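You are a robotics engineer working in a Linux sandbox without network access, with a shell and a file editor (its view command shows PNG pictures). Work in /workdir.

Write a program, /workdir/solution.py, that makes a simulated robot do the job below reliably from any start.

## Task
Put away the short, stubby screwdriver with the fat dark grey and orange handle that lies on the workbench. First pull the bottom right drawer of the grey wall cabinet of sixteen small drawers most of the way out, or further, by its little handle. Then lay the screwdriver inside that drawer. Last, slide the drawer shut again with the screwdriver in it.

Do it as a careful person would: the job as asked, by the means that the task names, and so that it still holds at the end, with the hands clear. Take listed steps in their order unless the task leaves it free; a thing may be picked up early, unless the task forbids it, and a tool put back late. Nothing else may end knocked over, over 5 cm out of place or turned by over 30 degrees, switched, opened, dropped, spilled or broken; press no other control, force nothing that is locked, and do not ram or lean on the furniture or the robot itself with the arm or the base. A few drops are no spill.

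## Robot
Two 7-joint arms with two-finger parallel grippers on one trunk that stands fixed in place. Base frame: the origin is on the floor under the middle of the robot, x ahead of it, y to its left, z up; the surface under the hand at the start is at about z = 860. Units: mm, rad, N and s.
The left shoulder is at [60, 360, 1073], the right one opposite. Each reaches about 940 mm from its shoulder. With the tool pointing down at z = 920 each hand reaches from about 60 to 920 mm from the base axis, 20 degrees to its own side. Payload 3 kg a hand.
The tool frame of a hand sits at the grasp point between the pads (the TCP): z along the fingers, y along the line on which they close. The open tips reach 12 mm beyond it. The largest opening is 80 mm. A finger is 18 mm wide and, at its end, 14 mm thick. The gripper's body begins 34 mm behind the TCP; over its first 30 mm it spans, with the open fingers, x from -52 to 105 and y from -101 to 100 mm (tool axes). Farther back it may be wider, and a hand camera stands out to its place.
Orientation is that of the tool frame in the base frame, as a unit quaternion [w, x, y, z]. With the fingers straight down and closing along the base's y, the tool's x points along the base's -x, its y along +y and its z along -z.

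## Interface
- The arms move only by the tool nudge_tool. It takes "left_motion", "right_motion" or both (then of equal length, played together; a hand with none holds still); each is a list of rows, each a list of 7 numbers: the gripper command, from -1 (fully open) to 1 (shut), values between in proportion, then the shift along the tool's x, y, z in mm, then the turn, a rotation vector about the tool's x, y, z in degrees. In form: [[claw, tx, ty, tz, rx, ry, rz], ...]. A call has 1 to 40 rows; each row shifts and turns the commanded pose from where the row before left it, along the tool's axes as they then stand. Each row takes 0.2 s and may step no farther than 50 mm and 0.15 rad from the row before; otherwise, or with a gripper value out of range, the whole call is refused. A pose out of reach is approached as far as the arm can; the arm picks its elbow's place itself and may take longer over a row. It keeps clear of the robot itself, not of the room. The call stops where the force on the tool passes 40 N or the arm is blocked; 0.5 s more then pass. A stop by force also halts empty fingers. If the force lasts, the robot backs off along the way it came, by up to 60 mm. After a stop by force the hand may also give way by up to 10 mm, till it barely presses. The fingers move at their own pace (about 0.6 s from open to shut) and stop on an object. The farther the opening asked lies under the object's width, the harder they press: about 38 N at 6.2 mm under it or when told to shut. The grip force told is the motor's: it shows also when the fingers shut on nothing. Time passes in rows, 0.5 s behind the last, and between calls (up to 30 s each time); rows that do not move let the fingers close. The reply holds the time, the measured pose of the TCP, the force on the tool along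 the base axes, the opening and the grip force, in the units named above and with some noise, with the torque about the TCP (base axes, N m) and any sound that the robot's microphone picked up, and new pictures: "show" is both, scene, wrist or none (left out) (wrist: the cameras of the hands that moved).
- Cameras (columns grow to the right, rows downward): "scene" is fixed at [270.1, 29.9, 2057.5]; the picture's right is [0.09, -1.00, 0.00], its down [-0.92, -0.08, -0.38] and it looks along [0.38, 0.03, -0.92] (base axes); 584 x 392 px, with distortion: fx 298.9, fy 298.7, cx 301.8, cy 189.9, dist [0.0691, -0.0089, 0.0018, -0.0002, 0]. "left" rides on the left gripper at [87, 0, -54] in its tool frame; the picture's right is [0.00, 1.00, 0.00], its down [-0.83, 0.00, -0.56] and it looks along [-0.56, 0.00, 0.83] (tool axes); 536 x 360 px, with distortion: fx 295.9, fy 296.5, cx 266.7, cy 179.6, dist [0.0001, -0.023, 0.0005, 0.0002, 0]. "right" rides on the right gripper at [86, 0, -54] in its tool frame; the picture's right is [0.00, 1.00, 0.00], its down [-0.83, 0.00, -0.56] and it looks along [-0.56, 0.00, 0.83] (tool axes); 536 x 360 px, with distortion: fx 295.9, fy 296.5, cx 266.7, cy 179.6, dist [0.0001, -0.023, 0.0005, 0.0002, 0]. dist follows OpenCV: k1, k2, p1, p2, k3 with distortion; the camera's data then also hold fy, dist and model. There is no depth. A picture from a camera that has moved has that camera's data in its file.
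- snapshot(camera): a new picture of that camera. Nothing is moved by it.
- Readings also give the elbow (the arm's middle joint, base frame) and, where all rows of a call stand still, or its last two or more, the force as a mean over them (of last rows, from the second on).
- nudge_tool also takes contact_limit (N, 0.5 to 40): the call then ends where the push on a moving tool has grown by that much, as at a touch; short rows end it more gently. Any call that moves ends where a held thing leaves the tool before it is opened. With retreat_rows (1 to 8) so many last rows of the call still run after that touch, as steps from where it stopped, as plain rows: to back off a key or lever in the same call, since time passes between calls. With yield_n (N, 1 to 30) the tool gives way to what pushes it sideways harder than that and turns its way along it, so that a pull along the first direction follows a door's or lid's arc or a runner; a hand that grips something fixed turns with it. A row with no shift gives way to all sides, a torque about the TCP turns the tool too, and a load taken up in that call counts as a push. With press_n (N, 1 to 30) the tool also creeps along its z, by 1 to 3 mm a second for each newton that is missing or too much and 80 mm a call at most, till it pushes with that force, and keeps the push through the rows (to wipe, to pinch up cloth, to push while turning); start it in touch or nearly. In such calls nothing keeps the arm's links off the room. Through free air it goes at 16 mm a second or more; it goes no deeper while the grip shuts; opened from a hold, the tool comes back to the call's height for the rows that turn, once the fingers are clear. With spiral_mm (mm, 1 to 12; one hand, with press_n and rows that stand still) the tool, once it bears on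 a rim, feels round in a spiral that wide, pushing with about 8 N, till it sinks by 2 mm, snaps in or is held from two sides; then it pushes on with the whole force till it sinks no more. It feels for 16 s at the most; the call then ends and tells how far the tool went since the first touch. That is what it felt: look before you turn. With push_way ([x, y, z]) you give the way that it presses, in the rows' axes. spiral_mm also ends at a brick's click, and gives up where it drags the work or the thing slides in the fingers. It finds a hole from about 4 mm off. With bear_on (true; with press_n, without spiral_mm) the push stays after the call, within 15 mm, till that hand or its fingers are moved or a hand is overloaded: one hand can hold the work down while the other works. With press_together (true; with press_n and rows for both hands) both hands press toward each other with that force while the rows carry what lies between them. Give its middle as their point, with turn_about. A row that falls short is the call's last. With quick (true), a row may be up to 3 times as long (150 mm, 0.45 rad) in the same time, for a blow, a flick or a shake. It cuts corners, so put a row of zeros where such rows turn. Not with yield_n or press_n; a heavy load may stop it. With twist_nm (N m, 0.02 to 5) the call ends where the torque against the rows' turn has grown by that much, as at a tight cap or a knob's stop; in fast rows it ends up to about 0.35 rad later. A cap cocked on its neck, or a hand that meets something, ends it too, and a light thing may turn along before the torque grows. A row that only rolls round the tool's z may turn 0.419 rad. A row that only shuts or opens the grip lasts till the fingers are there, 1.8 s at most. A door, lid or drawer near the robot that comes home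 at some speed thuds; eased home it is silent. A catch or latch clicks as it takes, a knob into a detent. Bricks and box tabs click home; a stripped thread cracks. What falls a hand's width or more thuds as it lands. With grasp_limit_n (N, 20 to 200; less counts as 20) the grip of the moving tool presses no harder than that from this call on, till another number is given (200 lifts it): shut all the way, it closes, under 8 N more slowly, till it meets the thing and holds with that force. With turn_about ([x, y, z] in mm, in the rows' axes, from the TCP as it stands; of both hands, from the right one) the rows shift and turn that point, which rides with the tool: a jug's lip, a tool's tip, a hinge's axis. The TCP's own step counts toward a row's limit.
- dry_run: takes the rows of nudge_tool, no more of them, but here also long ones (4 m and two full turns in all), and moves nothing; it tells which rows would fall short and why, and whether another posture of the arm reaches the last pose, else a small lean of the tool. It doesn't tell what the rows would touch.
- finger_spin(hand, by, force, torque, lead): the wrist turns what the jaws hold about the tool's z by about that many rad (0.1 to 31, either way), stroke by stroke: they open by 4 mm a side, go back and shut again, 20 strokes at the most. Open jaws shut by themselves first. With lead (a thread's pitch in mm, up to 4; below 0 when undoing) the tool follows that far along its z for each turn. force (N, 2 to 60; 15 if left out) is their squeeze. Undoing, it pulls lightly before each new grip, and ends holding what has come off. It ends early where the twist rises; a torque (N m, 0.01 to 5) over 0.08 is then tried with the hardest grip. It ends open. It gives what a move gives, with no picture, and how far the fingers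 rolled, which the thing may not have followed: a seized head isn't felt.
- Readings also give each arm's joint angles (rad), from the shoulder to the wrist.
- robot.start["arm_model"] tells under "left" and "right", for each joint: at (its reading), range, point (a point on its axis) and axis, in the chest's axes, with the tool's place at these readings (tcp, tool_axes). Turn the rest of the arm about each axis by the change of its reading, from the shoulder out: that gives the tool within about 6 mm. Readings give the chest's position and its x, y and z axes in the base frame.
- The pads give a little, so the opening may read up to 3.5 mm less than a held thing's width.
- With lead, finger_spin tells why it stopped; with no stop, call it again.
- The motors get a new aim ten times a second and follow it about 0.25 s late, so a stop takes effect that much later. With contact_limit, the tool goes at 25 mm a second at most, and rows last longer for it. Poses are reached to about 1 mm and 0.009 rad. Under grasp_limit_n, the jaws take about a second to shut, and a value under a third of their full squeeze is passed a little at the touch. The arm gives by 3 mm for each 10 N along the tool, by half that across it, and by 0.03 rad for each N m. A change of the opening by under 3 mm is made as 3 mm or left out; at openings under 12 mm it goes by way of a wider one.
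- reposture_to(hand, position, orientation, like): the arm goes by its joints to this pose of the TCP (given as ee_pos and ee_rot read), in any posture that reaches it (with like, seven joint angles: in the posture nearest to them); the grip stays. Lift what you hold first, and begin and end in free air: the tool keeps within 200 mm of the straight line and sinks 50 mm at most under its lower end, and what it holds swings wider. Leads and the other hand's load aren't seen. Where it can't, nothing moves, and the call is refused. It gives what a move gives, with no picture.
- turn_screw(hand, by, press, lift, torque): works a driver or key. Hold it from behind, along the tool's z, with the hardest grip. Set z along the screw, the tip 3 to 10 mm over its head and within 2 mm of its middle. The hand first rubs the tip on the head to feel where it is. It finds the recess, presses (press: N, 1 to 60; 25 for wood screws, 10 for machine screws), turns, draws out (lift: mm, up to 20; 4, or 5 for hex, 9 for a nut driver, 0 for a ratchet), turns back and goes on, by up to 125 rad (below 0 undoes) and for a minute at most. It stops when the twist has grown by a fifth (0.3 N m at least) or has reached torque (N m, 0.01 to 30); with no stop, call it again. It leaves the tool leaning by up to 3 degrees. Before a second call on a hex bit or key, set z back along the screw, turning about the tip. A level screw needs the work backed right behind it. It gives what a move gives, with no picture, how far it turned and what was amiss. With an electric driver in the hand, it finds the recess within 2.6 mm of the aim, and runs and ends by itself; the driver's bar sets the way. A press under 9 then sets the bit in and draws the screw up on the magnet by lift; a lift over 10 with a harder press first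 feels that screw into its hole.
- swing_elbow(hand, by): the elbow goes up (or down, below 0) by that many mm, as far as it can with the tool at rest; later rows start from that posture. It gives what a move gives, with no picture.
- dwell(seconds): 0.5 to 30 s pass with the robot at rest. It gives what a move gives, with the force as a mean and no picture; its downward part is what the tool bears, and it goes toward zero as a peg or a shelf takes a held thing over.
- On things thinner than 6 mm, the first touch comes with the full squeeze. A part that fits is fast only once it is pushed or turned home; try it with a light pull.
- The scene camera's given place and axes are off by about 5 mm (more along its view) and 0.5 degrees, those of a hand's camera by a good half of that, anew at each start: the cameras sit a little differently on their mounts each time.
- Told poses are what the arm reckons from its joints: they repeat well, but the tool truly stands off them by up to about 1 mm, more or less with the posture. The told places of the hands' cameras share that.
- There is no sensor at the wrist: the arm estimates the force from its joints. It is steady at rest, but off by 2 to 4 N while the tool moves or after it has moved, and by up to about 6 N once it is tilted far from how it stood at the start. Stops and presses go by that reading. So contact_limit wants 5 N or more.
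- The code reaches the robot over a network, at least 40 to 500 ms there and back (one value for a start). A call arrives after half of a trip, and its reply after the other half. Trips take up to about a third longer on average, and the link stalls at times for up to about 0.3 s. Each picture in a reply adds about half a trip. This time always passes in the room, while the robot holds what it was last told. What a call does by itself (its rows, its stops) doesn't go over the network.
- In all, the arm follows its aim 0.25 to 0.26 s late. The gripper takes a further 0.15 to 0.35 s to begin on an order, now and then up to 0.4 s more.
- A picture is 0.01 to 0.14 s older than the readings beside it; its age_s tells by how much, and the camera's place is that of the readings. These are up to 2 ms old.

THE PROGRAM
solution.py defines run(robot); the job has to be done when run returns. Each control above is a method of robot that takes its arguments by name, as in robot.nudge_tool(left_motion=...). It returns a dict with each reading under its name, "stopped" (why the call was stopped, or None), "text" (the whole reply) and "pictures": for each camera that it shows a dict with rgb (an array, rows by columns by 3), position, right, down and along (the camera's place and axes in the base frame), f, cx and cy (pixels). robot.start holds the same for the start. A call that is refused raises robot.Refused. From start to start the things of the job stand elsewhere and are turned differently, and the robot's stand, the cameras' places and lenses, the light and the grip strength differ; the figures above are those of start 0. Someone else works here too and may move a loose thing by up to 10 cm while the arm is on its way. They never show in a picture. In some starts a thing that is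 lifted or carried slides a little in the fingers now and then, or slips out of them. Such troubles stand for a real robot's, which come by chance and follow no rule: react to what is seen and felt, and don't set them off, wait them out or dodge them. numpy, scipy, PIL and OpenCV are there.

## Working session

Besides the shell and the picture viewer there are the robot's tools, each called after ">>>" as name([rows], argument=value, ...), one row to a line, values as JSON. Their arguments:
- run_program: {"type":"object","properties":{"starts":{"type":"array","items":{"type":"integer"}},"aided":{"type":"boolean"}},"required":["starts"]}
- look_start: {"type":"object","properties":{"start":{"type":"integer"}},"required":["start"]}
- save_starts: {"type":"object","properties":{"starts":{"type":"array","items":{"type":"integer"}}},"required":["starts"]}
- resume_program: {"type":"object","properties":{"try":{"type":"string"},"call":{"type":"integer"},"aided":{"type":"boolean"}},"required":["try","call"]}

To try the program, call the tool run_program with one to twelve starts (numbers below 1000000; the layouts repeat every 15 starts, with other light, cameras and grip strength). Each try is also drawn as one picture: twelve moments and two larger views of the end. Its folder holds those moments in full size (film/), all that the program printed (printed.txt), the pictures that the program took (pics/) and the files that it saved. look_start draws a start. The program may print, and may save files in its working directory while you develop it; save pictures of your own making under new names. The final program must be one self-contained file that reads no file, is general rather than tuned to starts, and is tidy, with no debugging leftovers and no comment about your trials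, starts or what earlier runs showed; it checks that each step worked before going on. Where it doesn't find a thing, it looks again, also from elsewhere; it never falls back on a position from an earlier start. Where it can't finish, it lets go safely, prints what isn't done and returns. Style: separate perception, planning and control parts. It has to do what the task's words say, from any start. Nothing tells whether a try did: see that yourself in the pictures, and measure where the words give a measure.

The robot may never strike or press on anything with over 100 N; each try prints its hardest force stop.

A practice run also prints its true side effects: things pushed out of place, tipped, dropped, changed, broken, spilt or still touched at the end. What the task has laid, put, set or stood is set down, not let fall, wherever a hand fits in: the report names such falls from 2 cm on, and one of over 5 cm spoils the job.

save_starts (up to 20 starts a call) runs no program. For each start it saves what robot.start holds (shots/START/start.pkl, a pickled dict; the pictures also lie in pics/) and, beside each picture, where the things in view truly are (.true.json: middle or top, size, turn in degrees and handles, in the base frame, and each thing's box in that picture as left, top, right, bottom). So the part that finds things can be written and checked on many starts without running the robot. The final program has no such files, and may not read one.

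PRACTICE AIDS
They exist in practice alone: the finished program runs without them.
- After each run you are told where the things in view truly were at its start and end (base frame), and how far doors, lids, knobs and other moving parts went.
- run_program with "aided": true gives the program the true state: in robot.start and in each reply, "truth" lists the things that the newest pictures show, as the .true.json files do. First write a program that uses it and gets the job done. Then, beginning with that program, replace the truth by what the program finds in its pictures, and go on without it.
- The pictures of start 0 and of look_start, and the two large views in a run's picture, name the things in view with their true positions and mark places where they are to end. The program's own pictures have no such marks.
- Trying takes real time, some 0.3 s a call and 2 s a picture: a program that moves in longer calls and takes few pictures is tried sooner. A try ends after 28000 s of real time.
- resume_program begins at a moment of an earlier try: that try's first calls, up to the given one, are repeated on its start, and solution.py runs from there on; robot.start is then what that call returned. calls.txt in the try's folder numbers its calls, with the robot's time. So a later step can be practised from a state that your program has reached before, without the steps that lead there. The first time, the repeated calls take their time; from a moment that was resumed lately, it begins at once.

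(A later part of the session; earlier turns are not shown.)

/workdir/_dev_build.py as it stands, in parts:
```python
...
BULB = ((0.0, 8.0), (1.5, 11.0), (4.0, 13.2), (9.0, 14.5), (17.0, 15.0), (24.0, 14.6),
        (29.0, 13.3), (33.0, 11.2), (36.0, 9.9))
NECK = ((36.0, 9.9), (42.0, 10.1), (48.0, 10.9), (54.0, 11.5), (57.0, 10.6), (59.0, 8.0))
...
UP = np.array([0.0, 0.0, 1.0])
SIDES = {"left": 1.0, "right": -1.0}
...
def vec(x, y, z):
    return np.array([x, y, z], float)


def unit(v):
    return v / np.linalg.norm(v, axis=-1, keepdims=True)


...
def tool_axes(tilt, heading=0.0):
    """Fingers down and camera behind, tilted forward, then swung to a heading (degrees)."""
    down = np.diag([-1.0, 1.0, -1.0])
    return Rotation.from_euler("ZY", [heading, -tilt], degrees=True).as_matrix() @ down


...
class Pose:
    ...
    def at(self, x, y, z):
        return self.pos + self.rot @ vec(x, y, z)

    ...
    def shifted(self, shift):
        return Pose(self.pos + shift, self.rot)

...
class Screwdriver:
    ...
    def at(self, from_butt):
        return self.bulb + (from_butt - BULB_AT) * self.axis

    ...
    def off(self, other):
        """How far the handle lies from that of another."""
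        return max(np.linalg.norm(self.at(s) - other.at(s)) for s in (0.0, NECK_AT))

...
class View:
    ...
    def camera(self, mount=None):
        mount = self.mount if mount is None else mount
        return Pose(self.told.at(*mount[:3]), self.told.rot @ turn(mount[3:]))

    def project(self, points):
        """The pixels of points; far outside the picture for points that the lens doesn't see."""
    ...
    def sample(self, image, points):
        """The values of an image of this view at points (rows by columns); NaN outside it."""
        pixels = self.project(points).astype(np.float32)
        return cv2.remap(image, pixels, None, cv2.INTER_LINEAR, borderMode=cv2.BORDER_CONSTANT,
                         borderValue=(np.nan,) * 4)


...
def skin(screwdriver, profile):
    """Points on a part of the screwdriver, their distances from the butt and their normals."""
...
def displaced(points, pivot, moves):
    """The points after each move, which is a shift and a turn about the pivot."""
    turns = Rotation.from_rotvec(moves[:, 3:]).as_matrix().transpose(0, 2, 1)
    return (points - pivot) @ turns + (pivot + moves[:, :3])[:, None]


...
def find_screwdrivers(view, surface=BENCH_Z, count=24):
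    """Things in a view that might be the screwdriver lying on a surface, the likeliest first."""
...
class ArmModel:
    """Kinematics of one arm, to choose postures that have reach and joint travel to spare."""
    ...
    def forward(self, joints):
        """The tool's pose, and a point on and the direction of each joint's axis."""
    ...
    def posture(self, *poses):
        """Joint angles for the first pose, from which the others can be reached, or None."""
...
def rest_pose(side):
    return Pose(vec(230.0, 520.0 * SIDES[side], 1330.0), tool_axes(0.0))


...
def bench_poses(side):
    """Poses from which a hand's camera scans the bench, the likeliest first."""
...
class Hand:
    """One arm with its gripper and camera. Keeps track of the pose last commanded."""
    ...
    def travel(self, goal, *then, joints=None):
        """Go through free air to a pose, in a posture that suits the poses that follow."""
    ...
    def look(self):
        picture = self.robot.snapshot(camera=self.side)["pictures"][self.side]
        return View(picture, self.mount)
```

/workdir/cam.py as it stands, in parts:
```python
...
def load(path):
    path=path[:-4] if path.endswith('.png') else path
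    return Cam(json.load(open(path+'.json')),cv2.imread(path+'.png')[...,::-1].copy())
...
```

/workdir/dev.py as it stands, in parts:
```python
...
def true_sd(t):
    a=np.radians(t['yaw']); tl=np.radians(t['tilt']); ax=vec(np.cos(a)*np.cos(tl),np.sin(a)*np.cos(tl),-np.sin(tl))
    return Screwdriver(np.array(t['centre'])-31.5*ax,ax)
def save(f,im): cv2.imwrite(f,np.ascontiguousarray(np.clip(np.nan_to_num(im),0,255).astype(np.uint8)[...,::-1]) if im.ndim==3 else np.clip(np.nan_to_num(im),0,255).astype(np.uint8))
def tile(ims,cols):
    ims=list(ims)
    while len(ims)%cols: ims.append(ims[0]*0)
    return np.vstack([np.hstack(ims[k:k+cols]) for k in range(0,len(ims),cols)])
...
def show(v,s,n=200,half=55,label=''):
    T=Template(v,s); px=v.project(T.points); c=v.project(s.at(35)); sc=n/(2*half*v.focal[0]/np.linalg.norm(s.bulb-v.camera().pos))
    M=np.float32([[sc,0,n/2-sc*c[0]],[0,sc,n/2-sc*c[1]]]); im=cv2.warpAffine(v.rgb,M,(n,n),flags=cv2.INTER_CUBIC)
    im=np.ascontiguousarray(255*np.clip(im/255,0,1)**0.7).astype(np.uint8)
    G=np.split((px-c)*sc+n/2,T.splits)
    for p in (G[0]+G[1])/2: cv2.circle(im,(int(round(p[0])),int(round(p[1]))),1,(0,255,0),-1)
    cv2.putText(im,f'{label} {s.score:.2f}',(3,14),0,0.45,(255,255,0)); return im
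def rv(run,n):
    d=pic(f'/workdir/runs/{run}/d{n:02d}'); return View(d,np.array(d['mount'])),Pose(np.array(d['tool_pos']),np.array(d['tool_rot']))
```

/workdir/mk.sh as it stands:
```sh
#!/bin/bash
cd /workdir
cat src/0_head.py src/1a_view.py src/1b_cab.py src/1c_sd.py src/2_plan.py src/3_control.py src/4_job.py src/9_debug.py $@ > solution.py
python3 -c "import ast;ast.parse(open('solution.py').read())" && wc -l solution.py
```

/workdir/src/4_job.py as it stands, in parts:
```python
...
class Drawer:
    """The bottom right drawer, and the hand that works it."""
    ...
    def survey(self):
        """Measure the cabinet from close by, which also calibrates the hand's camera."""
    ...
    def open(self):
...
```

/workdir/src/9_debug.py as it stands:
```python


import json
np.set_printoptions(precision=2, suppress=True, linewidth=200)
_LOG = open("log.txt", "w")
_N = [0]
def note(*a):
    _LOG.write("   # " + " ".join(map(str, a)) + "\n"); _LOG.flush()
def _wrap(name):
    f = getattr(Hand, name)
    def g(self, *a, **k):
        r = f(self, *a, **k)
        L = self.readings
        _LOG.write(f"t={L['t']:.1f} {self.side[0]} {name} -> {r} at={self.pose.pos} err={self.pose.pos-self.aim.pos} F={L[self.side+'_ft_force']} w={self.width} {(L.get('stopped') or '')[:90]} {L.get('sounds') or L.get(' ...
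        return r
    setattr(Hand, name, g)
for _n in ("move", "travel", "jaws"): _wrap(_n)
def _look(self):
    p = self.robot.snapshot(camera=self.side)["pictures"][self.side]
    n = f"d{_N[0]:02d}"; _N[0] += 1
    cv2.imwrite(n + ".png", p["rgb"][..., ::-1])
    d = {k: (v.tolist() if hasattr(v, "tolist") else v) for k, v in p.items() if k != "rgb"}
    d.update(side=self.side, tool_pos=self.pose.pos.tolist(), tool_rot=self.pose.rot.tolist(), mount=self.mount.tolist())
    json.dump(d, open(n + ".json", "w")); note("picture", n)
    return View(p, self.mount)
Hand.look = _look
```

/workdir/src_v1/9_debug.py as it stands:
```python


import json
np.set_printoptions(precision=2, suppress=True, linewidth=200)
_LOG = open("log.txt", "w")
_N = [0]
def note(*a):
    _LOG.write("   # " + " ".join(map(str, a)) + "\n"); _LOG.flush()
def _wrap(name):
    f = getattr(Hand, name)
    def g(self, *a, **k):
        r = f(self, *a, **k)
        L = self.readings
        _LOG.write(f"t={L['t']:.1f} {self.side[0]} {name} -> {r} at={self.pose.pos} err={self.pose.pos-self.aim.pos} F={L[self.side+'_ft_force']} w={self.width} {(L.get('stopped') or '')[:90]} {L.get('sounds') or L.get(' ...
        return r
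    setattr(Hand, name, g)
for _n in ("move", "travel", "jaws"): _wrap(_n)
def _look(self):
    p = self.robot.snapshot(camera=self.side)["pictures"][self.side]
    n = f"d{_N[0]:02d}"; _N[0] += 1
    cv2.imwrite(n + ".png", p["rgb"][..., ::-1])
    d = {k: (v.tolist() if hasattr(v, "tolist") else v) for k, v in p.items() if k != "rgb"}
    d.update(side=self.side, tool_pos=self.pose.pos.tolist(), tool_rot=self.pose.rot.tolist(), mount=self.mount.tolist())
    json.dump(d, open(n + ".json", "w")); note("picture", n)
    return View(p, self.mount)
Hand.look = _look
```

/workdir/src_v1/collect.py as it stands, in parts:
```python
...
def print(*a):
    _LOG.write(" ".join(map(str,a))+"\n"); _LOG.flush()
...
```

View /workdir/o.png

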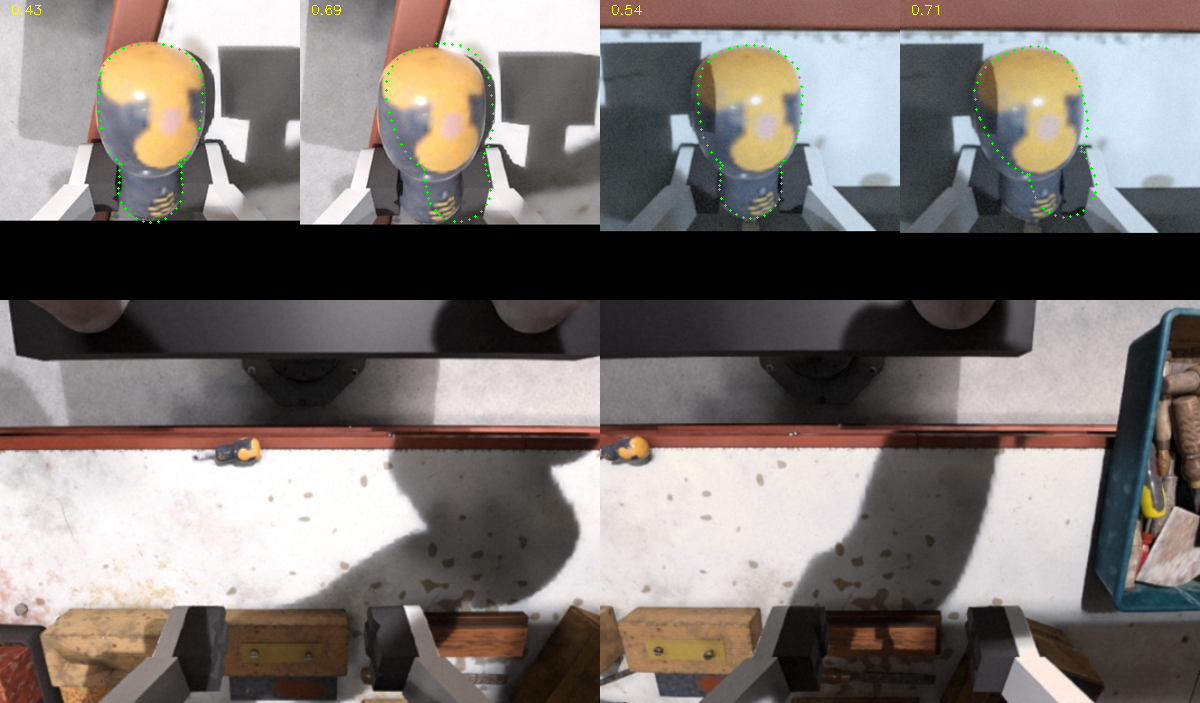

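```bash
cd /workdir && cat > src/collect2.py <<'E'

def run(robot):
    hands = [Hand(robot, side) for side in SIDES]
    drawer = Drawer(hands); drawer.survey()
    for hand in (drawer.hand, drawer.other):
        sg = SIDES[hand.side]
        poses = list(bench_poses(hand.side))
        poses += [Pose(vec(x, sg*y, z), tool_axes(-12, h)) for x, y, z, h in
                  ((330, 560, 1170, 0), (360, 640, 1170, 90*sg), (380, 600, 1170, 160*sg), (560, 450, 1140, 20), (600, 200, 1130, -60), (600, 0, 1130, 60))]
        for pose in poses:
            if hand.travel(pose):
                hand.look(); note("bench", hand.side, pose.pos, hand.readings[hand.side + "_elbow"])
        hand.travel(rest_pose(hand.side))
    p = robot.snapshot(camera="scene")
E
./mk.sh src/collect2.py; cat runs/012_start99999/calls.txt | sed -n 120,135p | cut -c1-200
```

```text
1384 solution.py
120 233.0 s nudge_tool
121 233.3 s snapshot
122 234.8 s nudge_tool
123 236.1 s nudge_tool
124 239.2 s nudge_tool
125 241.8 s reposture_to
126 242.0 s snapshot
127 245.4 s reposture_to
128 245.6 s snapshot
129 252.0 s reposture_to
130 252.2 s snapshot
131 259.9 s reposture_to
132 260.1 s snapshot
133 268.9 s reposture_to
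134 269.1 s snapshot
135 272.6 s reposture_to
```

>>> run_program(starts=[99999,60,65,61,74,63], aided=true)

```text
start 99999: the program ran to its end; ended at 105 s after 61 calls; force stops 0; side effects: none; picture: runs/013_start99999/film.png
truly, at the start (base frame, mm): bottom right small parts cabinet drawer middle [1014.0, 44.0, 1199.0], slid to 0.0 (shut 0.0, open 125.0); stubby screwdriver middle [320.0, -121.0, 872.0], turned -74.0 degrees
truly, at the end (base frame, mm): bottom right small parts cabinet drawer middle [1014.0, 44.0, 1199.0], slid to 0.0 (shut 0.0, open 125.0); stubby screwdriver middle [320.0, -121.0, 872.0], turned -74.0 degrees; big screwdriver middle [305.0, 592.0, 896.0], turned -172.0 degrees
truly, parts that move: bottom right small parts cabinet drawer slides from 0 (shut) to 125 (open) mm: 0 at the start, 0 to 0 on the way, 0 at the end; right screw turns from -1080 (shut) to 0 (open) degrees: 0 at the start, 0 to 0 on the way, 0 at the end; second third small parts cabinet drawer slides from 0 (shut) to 125 (open) mm: 0 at the start, 0 to 0 on the way, 0 at the end; top third small parts cabinet drawer slides from 0 (shut) to 125 (open) mm: 0 at the start, 0 to 0 on the way, 0 at the end; second second small parts cabinet drawer slides from 0 (shut) to 125 (open) mm: 0 at the start, 0 to 0 on the way, 0 at the end; third third small parts cabinet drawer slides from 0 (shut) to 125 (open) mm: 0 at the start, 0 to 0 on the way, 0 at the end; top second small parts cabinet drawer slides from 0 (shut) to 125 (open) mm: 0 at the start, 0 to 0 on the way, 0 at the end; third second small parts cabinet drawer slides from 0 (shut) to 125 (open) mm: 0 at the start, 0 to 0 on the way, 0 at the end

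start 60: the program ran to its end; ended at 94 s after 61 calls; force stops 0; side effects: none; picture: runs/013_start60/film.png
truly, at the start (base frame, mm): bottom right small parts cabinet drawer middle [964.0, -56.0, 1199.0], slid to 0.0 (shut 0.0, open 125.0); stubby screwdriver middle [448.0, 187.0, 872.0], turned -21.0 degrees; bottom right small parts cabinet drawer inside top [965.0, -56.0, 1182.0], turned -90.0 degrees
truly, at the end (base frame, mm): bottom right small parts cabinet drawer middle [964.0, -56.0, 1199.0], slid to 0.0 (shut 0.0, open 125.0); stubby screwdriver middle [448.0, 187.0, 872.0], turned -21.0 degrees; big screwdriver middle [255.0, 492.0, 896.0], turned -172.0 degrees; oak chisel middle [288.0, 566.0, 901.0], turned 21.0 degrees; orange pliers middle [312.0, 594.0, 899.0], turned -155.0 degrees; maroon screwdriver middle [276.0, 512.0, 889.0], turned -172.0 degrees; orange pliers handle middle [294.0, 594.0, 898.0], turned to 0.0 degrees (shut 0.0, open 28.0); rusty bolster middle [312.0, 626.0, 906.0], turned 178.0 degrees; ash tool handle middle [165.0, 583.0, 890.0], turned -81.0 degrees; split chisel handle middle [215.0, 521.0, 884.0], turned 6.0 degrees; long chisel middle [298.0, 492.0, 887.0], turned 180.0 degrees; striped screwdriver middle [157.0, 707.0, 930.0], turned 175.0 degrees
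truly, parts that move: bottom right small parts cabinet drawer slides from 0 (shut) to 125 (open) mm: 0 at the start, 0 to 0 on the way, 0 at the end; right screw turns from -1080 (shut) to 0 (open) degrees: 0 at the start, 0 to 0 on the way, 0 at the end; left screw turns from -1080 (shut) to 0 (open) degrees: -1080 at the start, -1080 to -1080 on the way, -1080 at the end; second right small parts cabinet drawer slides from 0 (shut) to 125 (open) mm: 0 at the start, 0 to 0 on the way, 0 at the end; top right small parts cabinet drawer slides from 0 (shut) to 125 (open) mm: 0 at the start, 0 to 0 on the way, 0 at the end; third right small parts cabinet drawer slides from 0 (shut) to 125 (open) mm: 0 at the start, 0 to 0 on the way, 0 at the end; second third small parts cabinet drawer slides from 0 (shut) to 125 (open) mm: 0 at the start, 0 to 0 on the way, 0 at the end; top third small parts cabinet drawer slides from 0 (shut) to 125 (open) mm: 0 at the start, 0 to 0 on the way, 0 at the end

start 65: the program ran to its end; ended at 111 s after 61 calls; force stops 0; side effects: none; picture: runs/013_start65/film.png
truly, at the start (base frame, mm): bottom right small parts cabinet drawer middle [964.0, 45.0, 1199.0], slid to 0.0 (shut 0.0, open 125.0); stubby screwdriver middle [310.0, -60.0, 872.0], turned 0.0 degrees
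truly, at the end (base frame, mm): bottom right small parts cabinet drawer middle [964.0, 45.0, 1199.0], slid to 0.0 (shut 0.0, open 125.0); stubby screwdriver middle [310.0, -60.0, 872.0], turned 0.0 degrees; big screwdriver middle [255.0, 592.0, 896.0], turned -172.0 degrees
truly, parts that move: bottom right small parts cabinet drawer slides from 0 (shut) to 125 (open) mm: 0 at the start, 0 to 0 on the way, 0 at the end; right screw turns from -1080 (shut) to 0 (open) degrees: 0 at the start, 0 to 0 on the way, 0 at the end; second third small parts cabinet drawer slides from 0 (shut) to 125 (open) mm: 0 at the start, 0 to 0 on the way, 0 at the end; top third small parts cabinet drawer slides from 0 (shut) to 125 (open) mm: 0 at the start, 0 to 0 on the way, 0 at the end; second second small parts cabinet drawer slides from 0 (shut) to 125 (open) mm: 0 at the start, 0 to 0 on the way, 0 at the end; top second small parts cabinet drawer slides from 0 (shut) to 125 (open) mm: 0 at the start, 0 to 0 on the way, 0 at the end; third third small parts cabinet drawer slides from 0 (shut) to 125 (open) mm: 0 at the start, 0 to 0 on the way, 0 at the end; third second small parts cabinet drawer slides from 0 (shut) to 125 (open) mm: 0 at the start, 0 to 0 on the way, 0 at the end

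start 61: the program ran to its end; ended at 95 s after 61 calls; force stops 0; side effects: none; picture: runs/013_start61/film.png
truly, at the start (base frame, mm): bottom right small parts cabinet drawer middle [1014.0, 94.0, 1199.0], slid to 0.0 (shut 0.0, open 125.0); stubby screwdriver middle [437.0, 189.0, 872.0], turned 156.0 degrees
truly, at the end (base frame, mm): bottom right small parts cabinet drawer middle [1014.0, 94.0, 1199.0], slid to 0.0 (shut 0.0, open 125.0); stubby screwdriver middle [437.0, 189.0, 872.0], turned 156.0 degrees
truly, parts that move: bottom right small parts cabinet drawer slides from 0 (shut) to 125 (open) mm: 0 at the start, 0 to 0 on the way, 0 at the end; second third small parts cabinet drawer slides from 0 (shut) to 125 (open) mm: 0 at the start, 0 to 0 on the way, 0 at the end; top third small parts cabinet drawer slides from 0 (shut) to 125 (open) mm: 0 at the start, 0 to 0 on the way, 0 at the end; second second small parts cabinet drawer slides from 0 (shut) to 125 (open) mm: 0 at the start, 0 to 0 on the way, 0 at the end; top second small parts cabinet drawer slides from 0 (shut) to 125 (open) mm: 0 at the start, 0 to 0 on the way, 0 at the end; third third small parts cabinet drawer slides from 0 (shut) to 125 (open) mm: 0 at the start, 0 to 0 on the way, 0 at the end; third second small parts cabinet drawer slides from 0 (shut) to 125 (open) mm: 0 at the start, 0 to 0 on the way, 0 at the end; second right small parts cabinet drawer slides from 0 (shut) to 125 (open) mm: 0 at the start, 0 to 0 on the way, 0 at the end

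start 74: the program ran to its end; ended at 101 s after 61 calls; force stops 0; side effects: none; picture: runs/013_start74/film.png
truly, at the start (base frame, mm): bottom right small parts cabinet drawer middle [964.0, -55.0, 1199.0], slid to 0.0 (shut 0.0, open 125.0); stubby screwdriver middle [352.0, -31.0, 872.0], turned -89.0 degrees; bottom right small parts cabinet drawer inside top [966.0, -55.0, 1182.0], turned -90.0 degrees
truly, at the end (base frame, mm): bottom right small parts cabinet drawer middle [964.0, -55.0, 1199.0], slid to 0.0 (shut 0.0, open 125.0); stubby screwdriver middle [352.0, -31.0, 872.0], turned -89.0 degrees; big screwdriver middle [255.0, 492.0, 896.0], turned -172.0 degrees; oak chisel middle [288.0, 566.0, 901.0], turned 21.0 degrees; orange pliers middle [311.0, 594.0, 899.0], turned -155.0 degrees; orange pliers handle middle [294.0, 594.0, 898.0], turned to 0.0 degrees (shut 0.0, open 28.0); maroon screwdriver middle [276.0, 512.0, 889.0], turned -172.0 degrees; rusty bolster middle [312.0, 626.0, 906.0], turned 178.0 degrees; ash tool handle middle [165.0, 583.0, 890.0], turned -81.0 degrees; split chisel handle middle [215.0, 521.0, 884.0], turned 6.0 degrees; long chisel middle [298.0, 492.0, 887.0], turned 180.0 degrees; striped screwdriver middle [157.0, 707.0, 930.0], turned 175.0 degrees
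truly, parts that move: bottom right small parts cabinet drawer slides from 0 (shut) to 125 (open) mm: 0 at the start, 0 to 0 on the way, 0 at the end; right screw turns from -1080 (shut) to 0 (open) degrees: 0 at the start, 0 to 0 on the way, 0 at the end; left screw turns from -1080 (shut) to 0 (open) degrees: -1080 at the start, -1080 to -1080 on the way, -1080 at the end; orange pliers handle turns from 0 (shut) to 28 (open) degrees: 0 at the start, 0 to 0 on the way, 0 at the end; second right small parts cabinet drawer slides from 0 (shut) to 125 (open) mm: 0 at the start, 0 to 0 on the way, 0 at the end; top right small parts cabinet drawer slides from 0 (shut) to 125 (open) mm: 0 at the start, 0 to 0 on the way, 0 at the end; third right small parts cabinet drawer slides from 0 (shut) to 125 (open) mm: 0 at the start, 0 to 0 on the way, 0 at the end; second third small parts cabinet drawer slides from 0 (shut) to 125 (open) mm: 0 at the start, 0 to 0 on the way, 0 at the end

start 63: the program ran to its end; ended at 90 s after 61 calls; force stops 0; side effects: none; picture: runs/013_start63/film.png
truly, at the start (base frame, mm): bottom right small parts cabinet drawer middle [914.0, 94.0, 1199.0], slid to 0.0 (shut 0.0, open 125.0); stubby screwdriver middle [365.0, 255.0, 872.0], turned -15.0 degrees; bottom right small parts cabinet drawer inside top [916.0, 94.0, 1182.0], turned -90.0 degrees
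truly, at the end (base frame, mm): bottom right small parts cabinet drawer middle [914.0, 94.0, 1199.0], slid to 0.0 (shut 0.0, open 125.0); stubby screwdriver middle [365.0, 255.0, 872.0], turned -15.0 degrees; big screwdriver middle [205.0, 642.0, 896.0], turned -172.0 degrees
truly, parts that move: bottom right small parts cabinet drawer slides from 0 (shut) to 125 (open) mm: 0 at the start, 0 to 0 on the way, 0 at the end; second third small parts cabinet drawer slides from 0 (shut) to 125 (open) mm: 0 at the start, 0 to 0 on the way, 0 at the end; third third small parts cabinet drawer slides from 0 (shut) to 125 (open) mm: 0 at the start, 0 to 0 on the way, 0 at the end; top third small parts cabinet drawer slides from 0 (shut) to 125 (open) mm: 0 at the start, 0 to 0 on the way, 0 at the end; second second small parts cabinet drawer slides from 0 (shut) to 125 (open) mm: 0 at the start, 0 to 0 on the way, 0 at the end; third second small parts cabinet drawer slides from 0 (shut) to 125 (open) mm: 0 at the start, 0 to 0 on the way, 0 at the end; second right small parts cabinet drawer slides from 0 (shut) to 125 (open) mm: 0 at the start, 0 to 0 on the way, 0 at the end; third right small parts cabinet drawer slides from 0 (shut) to 125 (open) mm: 0 at the start, 0 to 0 on the way, 0 at the end
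```

```bash
cd /workdir && nproc && cat > ds.py <<'E'
from dev import *
import pickle, re
from multiprocessing import Pool
TRUTH={}
for s in range(15):
    d=json.load(open(glob.glob(f'shots/{s}/pics/*scene*.true.json')[0])); d=d if isinstance(d,list) else d['things']
    TRUTH[s]=true_sd([t for t in d if t['name']=='stubby screwdriver'][0])
def items():
    out=[]
    for run in sorted(glob.glob('runs/009_*')+glob.glob('runs/01[0-3]_*')):
        L=open(run+'/log.txt').read().split('\n'); r=run[5:]; moved=False
        for i,l in enumerate(L):
            if '# hold' in l: moved=True
            if '# picture' in l and not moved:
                nx=L[i+1]
                if any(k in nx for k in ('# search','# sight','# bench','# no sight')): out.append((r,int(l.split()[-1][1:])))
    return out
def truth(r): return TRUTH[int(r.split('start')[1])%15]
def work(it):
    cv2.setNumThreads(1)
    v,tool=rv(*it); T=truth(it[0]); px=v.project(np.array([T.at(0),T.at(59)]))
    vis=bool(np.all((px>4)&(px<[532,356])))
    return it,vis,[(f.bulb,f.axis,f.score) for f in find_screwdrivers(v)]
if __name__=='__main__':
    I=items(); print(len(I))
    with Pool() as p: R=p.map(work,I)
    pickle.dump(R,open(sys.argv[1] if len(sys.argv)>1 else 'ds.pkl','wb'))
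E
time OMP_NUM_THREADS=1 python3 ds.py; cat > t27.py <<'E'
from ds import *
R=pickle.load(open(sys.argv[1] if len(sys.argv)>1 else 'ds.pkl','rb'))
P,N,M=[],[],[]
for it,vis,F in R:
    T=truth(it[0]); F=[Screwdriver(*f) for f in F]
    good=[f for f in F if f.off(T)<14]
    if vis: P.append((good[0].score,it,good[0]) if good else (0,it,Screwdriver(T.bulb,T.axis,0)))
    bad=[f for f in F if np.linalg.norm(f.bulb-T.bulb)>45]
    if bad: N.append((bad[0].score,it,bad[0]))
P.sort(key=lambda p:p[0]); N.sort(key=lambda p:-p[0])
print(len(P),np.percentile([p[0] for p in P],[0,5,10,25,50]),len(N),np.percentile([p[0] for p in N],[100,99,95,90,75]))
ims=[show(rv(*it)[0],f,150,60,it[0].split('start')[1][-3:]+'/'+str(it[1])) for s,it,f in P[:24]+N[:24]]
save('o.png',tile(ims,8))
E
python3 t27.py
```

```text
2
269
157 [0.   0.71 0.72 0.77 0.86] 252 [0.91 0.87 0.8  0.77 0.52]
real	2m30.925s
user	4m52.220s
sys	0m3.297s
```

View /workdir/o.png

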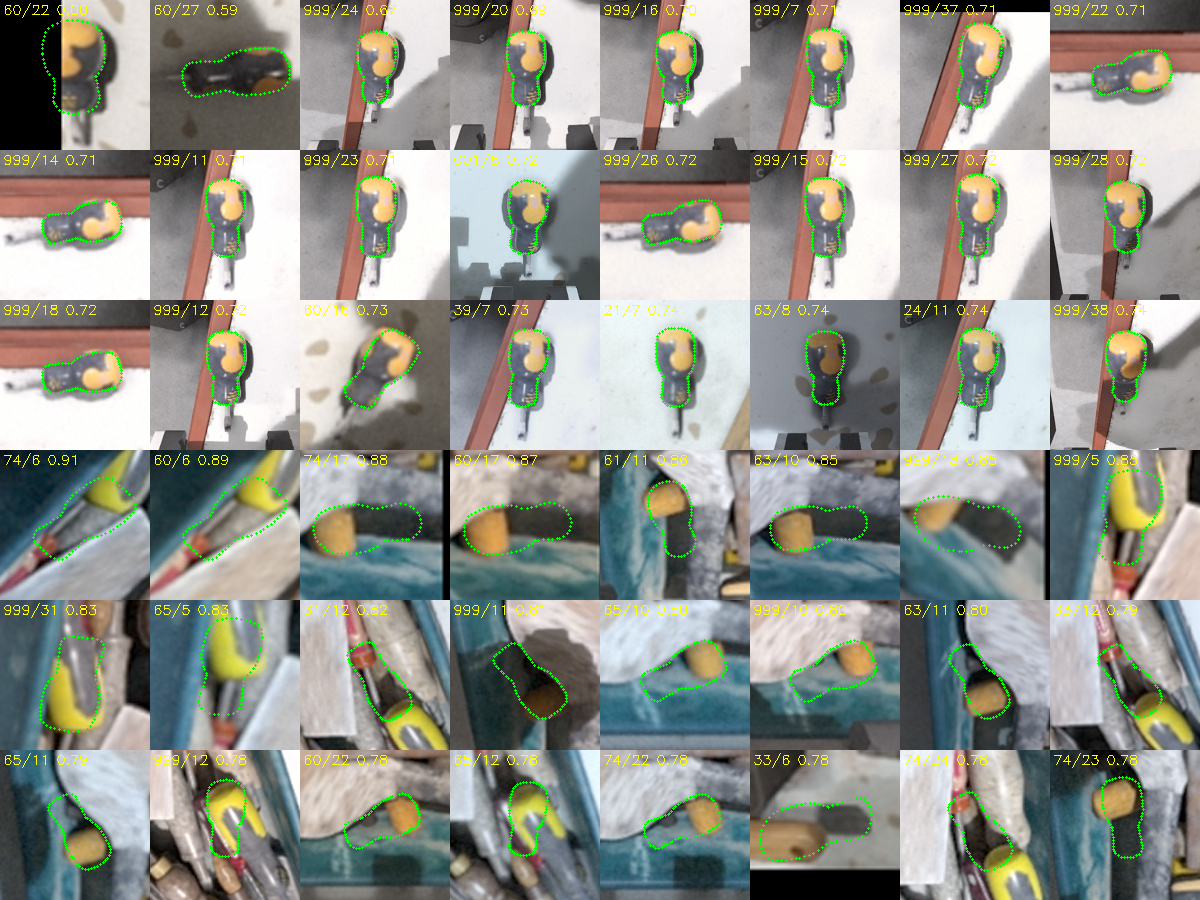

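```bash
cd /workdir && cat > t28.py <<'E'
from ds import *
R=pickle.load(open('ds.pkl','rb'))
st=np.arange(0,59.1,0.5); ang=np.radians(np.arange(-180,180,2.0))
prof=np.array(BULB+NECK[1:]); rad=np.interp(st,*prof.T); sl=np.gradient(rad,st)
acc=np.zeros((len(st),len(ang),3)); W=np.zeros((len(st),len(ang))); accO=W.copy(); singles=[]
for it,vis,F in R:
    T=truth(it[0]); F=[Screwdriver(*f) for f in F]
    good=[f for f in F if f.off(T)<5 and f.score>0.78]
    if not good: continue
    s=good[0]; v,_=rv(*it)
    side=unit(np.cross(UP,s.axis)); top=np.cross(s.axis,side)
    sp=np.cos(ang)[:,None]*top+np.sin(ang)[:,None]*side
    pts=s.at(st[:,None,None])+rad[:,None,None]*sp; nr=unit(sp-sl[:,None,None]*s.axis)
    eye=v.camera().pos; fac=np.sum(nr*unit(eye-pts),-1); w=np.clip(fac-0.25,0,1)**2*(200/np.linalg.norm(eye-s.bulb))
    c=v.sample(v.rgb,pts); o=v.sample(v.orange,pts); ok=np.isfinite(o); w=w*ok
    c=np.nan_to_num(c); c=c/np.percentile(c[w>0].max(-1),90)*220
    acc+=c*w[...,None]; W+=w; accO+=np.clip((np.nan_to_num(o)-0.15)/0.3,0,1)*w
A=acc/np.maximum(W,1e-6)[...,None]; O=accO/np.maximum(W,1e-6)
np.save('tex.npy',O)
im=np.vstack([cv2.resize(A,None,fx=5,fy=3,interpolation=cv2.INTER_NEAREST),cv2.resize(np.dstack([O*255]*3),None,fx=5,fy=3,interpolation=cv2.INTER_NEAREST)]).astype(np.uint8).copy()
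for a in range(-180,180,30): cv2.putText(im,str(a),(int((a+180)*2.5),372),0,0.4,(0,255,0)); cv2.line(im,(int((a+180)*2.5),350),(int((a+180)*2.5),362),(0,255,0))
for s in range(0,60,10): cv2.putText(im,str(s),(0,357+s*6+4),0,0.4,(255,0,0)); cv2.line(im,(20,357+s*6),(900,357+s*6),(120,0,0))
save('o.png',im)
E
python3 t28.py
```

```text
(no output)
```

View /workdir/o.png

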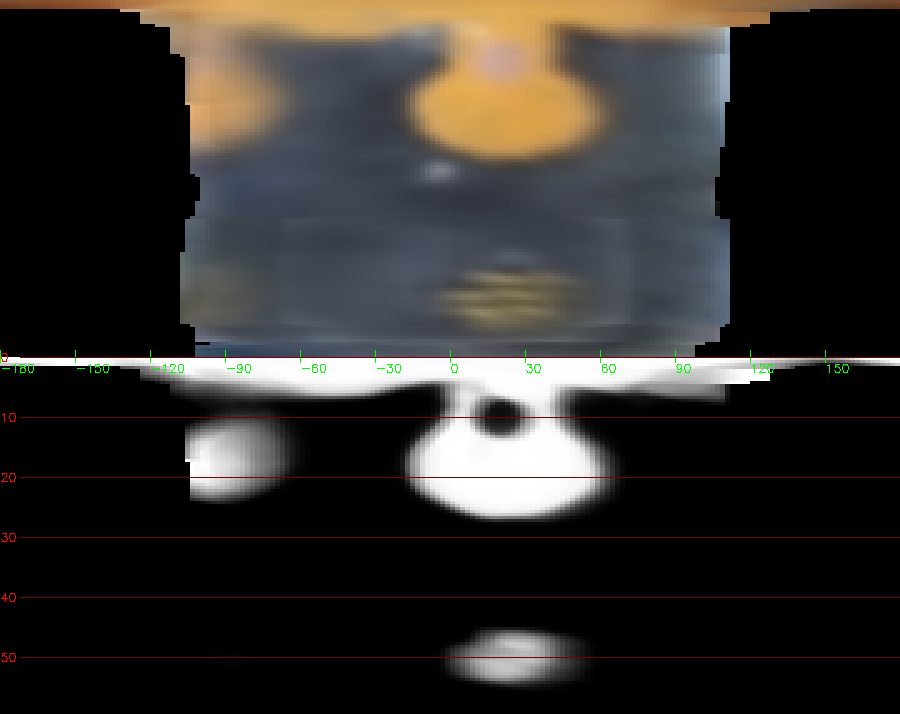

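```bash
cd /workdir && cat > t29.py <<'E'
from ds import *
R=pickle.load(open('ds.pkl','rb'))
def feats(v,s):
    st=np.arange(1.0,57,1.5); prof=np.array(BULB+NECK[1:]); P=np.column_stack([st,np.interp(st,*prof.T)])
    pts,stations,nr=skin(s,P); ang=np.tile(np.arange(28)*360/28,len(st))
    fac=np.sum(nr*unit(v.camera().pos-pts),1)>0.4
    pts,stations,ang=pts[fac],stations[fac],ang[fac]
    d=(ang-np.arange(0,120,10)[:,None]+60)%120-60
    E=np.maximum(np.clip((1-np.hypot((stations-18.5)/8.0,d/38))*3+0.5,0,1),np.clip((6-stations)/3+0.5,0,1))
    E=np.maximum(E,0.6*((stations<13)&(np.abs(d)<22)))
    b=stations<33
    rng=np.random.default_rng(0); mv=rng.standard_normal((150,6))*[1.5,1.5,0,0,0,0.06]; mv[0]=0
    Q=displaced(pts,s.at(30),mv)
    O=np.clip((np.nan_to_num(v.sample(v.orange,Q))-0.15)/0.3,0,1)
    def nz(a): a=a-a.mean(1,keepdims=True); return a/(np.linalg.norm(a,axis=1,keepdims=True)+1e-3)
    C=nz(O[:,b])@nz(E[:,b]).T; m,r=np.unravel_index(C.argmax(),C.shape)
    band=(stations>11)&(stations<26)
    C2=nz(O[:,band])@nz(E[:,band]).T
    c=np.log(np.nan_to_num(v.sample(cv2.GaussianBlur(v.rgb,(0,0),0.6),Q[m:m+1]))[0]+8); L=np.log(v.rgb+8)
    red=c[:,0]-c[:,1]-np.median(L[...,0]-L[...,1]); yel=c[:,1]-c[:,2]-np.median(L[...,1]-L[...,2]); li=np.nan_to_num(v.sample(v.light,Q[m:m+1]))[0]
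    o=E[r]>0.9; g=(E[r]==0)&(stations>28)
    if o.sum()==0 or g.sum()==0: return np.zeros(9)
    return np.array([C.max(),C2[m,r],np.median(red[o]),np.median(yel[o]),np.median(red[g]),np.median(yel[g]),np.median(li[o])-np.median(li[g]),np.subtract(*np.percentile(li[g],[80,20])),np.linalg.norm(s.bulb-v.camera().pos)])
def job(a):
    it,vis,F=a; T=truth(it[0]); F=[Screwdriver(*f) for f in F]; v,_=rv(*it); out=[]
    good=[f for f in F if f.off(T)<14]
    if good and vis: out.append((1,it,good[0].score,feats(v,good[0])))
    for f in F:
        if np.linalg.norm(f.bulb-T.bulb)>45 and f.score>0.35: out.append((0,it,f.score,feats(v,f)))
    return out
if __name__=='__main__':
    with Pool() as p: D=sum(p.map(job,R),[])
    pickle.dump(D,open('feat.pkl','wb'))
    names='score corr corr2 red yel gred gyel dark gspread dist'.split()
    for lab in (1,0):
        X=np.array([np.r_[d[2],d[3]] for d in D if d[0]==lab]); print(lab,len(X))
        for n,x in zip(names,X.T): print('  ',n.ljust(8),np.percentile(x,[0,1,5,25,50,75,95,99,100]))
E
OMP_NUM_THREADS=1 python3 t29.py
```

```text
1 156
   score    [0.59 0.68 0.71 0.77 0.86 0.91 0.96 0.97 0.97]
   corr     [0.54 0.81 0.87 0.9  0.91 0.93 0.95 0.96 0.97]
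   corr2    [0.69 0.8  0.87 0.92 0.94 0.95 0.96 0.98 0.98]
   red      [0.18 0.19 0.21 0.24 0.27 0.31 0.38 0.41 0.42]
   yel      [0.37 0.4  0.42 0.48 0.55 0.62 0.68 0.71 0.72]
   gred     [-0.08 -0.08 -0.06 -0.05 -0.04 -0.02  0.    0.01  0.01]
   gyel     [-0.17 -0.17 -0.15 -0.13 -0.12 -0.08 -0.05 -0.03 -0.03]
   dark     [-0.09  0.01  0.46  0.6   0.67  0.73  0.82  0.92  0.98]
   gspread  [0.17 0.18 0.2  0.28 0.33 0.4  0.6  0.72 0.82]
   dist     [128.17 136.63 143.9  158.05 249.   465.71 534.44 575.23 581.14]
0 760
   score    [0.35 0.35 0.36 0.39 0.46 0.58 0.78 0.84 0.91]
   corr     [-0.17  0.04  0.3   0.46  0.55  0.64  0.75  0.83  0.92]
   corr2    [-0.15 -0.07  0.    0.4   0.6   0.75  0.85  0.9   0.95]
   red      [-0.06  0.    0.06  0.17  0.25  0.28  0.32  0.36  0.67]
   yel      [-0.05  0.    0.07  0.31  0.37  0.45  1.06  1.36  1.43]
   gred     [-0.5  -0.21 -0.07  0.    0.03  0.09  0.25  0.57  0.66]
   gyel     [-0.19 -0.11 -0.05 -0.01  0.02  0.06  0.17  0.25  0.62]
   dark     [-2.13 -0.79 -0.59 -0.18  0.2   0.66  1.62  3.94  4.96]
   gspread  [0.   0.   0.14 0.36 0.56 0.88 2.12 4.79 5.03]
   dist     [  0.   223.42 308.56 415.67 559.45 672.54 765.54 813.08 892.83]/workdir/t29.py:15: RuntimeWarning: Mean of empty slice.
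  def nz(a): a=a-a.mean(1,keepdims=True); return a/(np.linalg.norm(a,axis=1,keepdims=True)+1e-3)
numpy/_core/_methods.py:136: RuntimeWarning: invalid value encountered in divide
  ret = um.true_divide(
/workdir/t29.py:15: RuntimeWarning: Mean of empty slice.
  def nz(a): a=a-a.mean(1,keepdims=True); return a/(np.linalg.norm(a,axis=1,keepdims=True)+1e-3)
numpy/_core/_methods.py:136: RuntimeWarning: invalid value encountered in divide
  ret = um.true_divide(
```

```bash
cd /workdir && cat > t30.py <<'E'
from ds import *
D=pickle.load(open('feat.pkl','rb'))
def rises(v,a,b): return np.clip((v-a)/(b-a),0.02,1)
X=np.array([np.r_[d[2],d[3]] for d in D]); y=np.array([d[0] for d in D])
score,corr,corr2,red,yel,gred,gyel,dark,gs,dist=X.T
def rep(n,s):
    print(n.ljust(10),'true',np.sort(s[y==1])[:6],np.percentile(s[y==1],[5,25,50]),'false',np.sort(s[y==0])[::-1][:8])
c=rises(corr,0.5,0.85); h=rises(red/np.maximum(yel,0.01),0.1,0.35); g=rises(-gyel,-0.1,0.03)*rises(-np.abs(gred+0.03),-0.25,-0.08); u=rises(-gs,-1.6,-0.8)
c2=rises(corr2,0.3,0.8)
rep('c',score*c); rep('ch',score*c*h); rep('chg',score*c*h*g); rep('chgu',score*c*h*g*u); rep('chgu2',score*c*h*g*u*c2)
s=score*c*h*g*u
for k in np.argsort(-s*(y==0))[:8]: print(D[k][1],X[k],round(s[k],2))
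for k in np.argsort(s+(y==0))[:3]: print('T',D[k][1],X[k],round(s[k],2))
E
python3 t30.py
```

```text
c          true [0.1  0.47 0.67 0.69 0.7  0.71] [0.71 0.76 0.86] false [0.58 0.58 0.54 0.53 0.53 0.53 0.51 0.51]
ch         true [0.1  0.47 0.67 0.69 0.7  0.71] [0.71 0.76 0.86] false [0.58 0.58 0.54 0.53 0.53 0.51 0.51 0.49]
chg        true [0.1  0.47 0.67 0.69 0.7  0.71] [0.71 0.76 0.86] false [0.49 0.38 0.38 0.36 0.36 0.32 0.32 0.32]
chgu       true [0.1  0.47 0.67 0.69 0.7  0.71] [0.71 0.76 0.86] false [0.49 0.38 0.38 0.36 0.36 0.32 0.32 0.31]
chgu2      true [0.07 0.47 0.67 0.69 0.7  0.71] [0.71 0.76 0.86] false [0.49 0.38 0.38 0.36 0.36 0.32 0.32 0.31]
('013_start99999', 18) [  0.64   0.78   0.87   0.31   0.56  -0.    -0.03  -0.12   0.45 825.05] 0.49
('013_start65', 18) [  0.68   0.75   0.9    0.33   0.62  -0.03  -0.    -0.04   0.49 811.44] 0.38
('013_start65', 18) [  0.68   0.75   0.89   0.33   0.62  -0.03  -0.    -0.02   0.49 811.48] 0.38
('013_start61', 18) [  0.66   0.79   0.9    0.31   0.53   0.01   0.01  -0.13   0.47 892.73] 0.36
('013_start61', 18) [  0.66   0.78   0.89   0.31   0.53   0.01   0.01  -0.13   0.47 892.83] 0.36
('013_start65', 4) [  0.44   0.82   0.84   0.26   0.42   0.    -0.    -0.61   0.25 688.62] 0.32
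('013_start65', 8) [  0.42   0.78   0.8    0.22   0.33   0.04  -0.02   0.93   0.2  632.63] 0.32
('013_start65', 8) [  0.42   0.78   0.8    0.22   0.33   0.04  -0.02   0.93   0.2  632.71] 0.31
T ('012_start99999', 31) [  0.81   0.54   0.69   0.25   0.44  -0.02  -0.04   0.54   0.33 575.13] 0.1
T ('013_start60', 27) [  0.59   0.78   0.83   0.32   0.41  -0.01  -0.08   0.51   0.29 436.61] 0.47
T ('012_start99999', 24) [  0.67   0.9    0.94   0.28   0.65  -0.04  -0.13   0.61   0.35 139.59] 0.67
```

```bash
cd /workdir && cat > t31.py <<'E'
from dev import *
import pickle
st=pickle.load(open('shots/9/start.pkl','rb')); arm=ArmModel(st,'left')
prev=arm.posture(list(bench_poses('left'))[1])
for n in (32,33,34,35,36,37):
    v,tool=rv('012_start99999',n)
    q=arm.posture(tool,tool.shifted(-170*UP))
    T,P,A=arm.forward(q)
    path=[arm.forward(prev+(q-prev)*t) for t in np.linspace(0,1,21)]
    print(n,tool.pos,q,'elbow',P[3],'| lowest on way: elbow',min(p[1][3][2] for p in path).round(),'tool',min(p[0].pos[2] for p in path).round()); prev=q
for n in (31,32,33,34,35,36): pass
ims=[cv2.resize(rv('012_start99999',n)[0].rgb,(400,269)) for n in (31,32,33,34,35,36)]
save('o.png',tile(ims,3))
E
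python3 t31.py
```

```text
32 [ 358.3  635.9 1044.5] [ 0.98  1.21 -1.97  2.41  0.89  1.54  1.54] elbow [ 281.13  166.3  1215.54] | lowest on way: elbow 1216.0 tool 909.0
33 [ 339.8  618.3 1044.2] [-1.37 -0.58  0.65  2.6   0.22  1.05  1.6 ] elbow [  84.82  234.78 1373.61] | lowest on way: elbow 1216.0 tool 817.0
34 [ 329.7  647.  1045. ] [ 0.39 -1.24 -1.1   2.61 -1.01  1.3  -3.14] elbow [-178.44  535.93 1209.78] | lowest on way: elbow 1210.0 tool 1044.0
35 [ 360.7  527.4 1044.7] [ 0.06 -0.6  -0.51  2.62 -0.32  1.22 -3.12] elbow [ -57.1   406.87 1374.08] | lowest on way: elbow 1210.0 tool 1045.0
36 [ 337.6  678.5 1044.6] [-0.55 -0.38 -0.25  2.53 -0.28  0.96  1.48] elbow [  13.61  355.37 1396.13] | lowest on way: elbow 1374.0 tool 1045.0
37 [ 320.2 -113.  1044.5] [ 0.94 -0.06  0.12  2.25  0.04  0.81 -0.13] elbow [  88.86  303.22 1393.26] | lowest on way: elbow 1393.0 tool 1044.0
```

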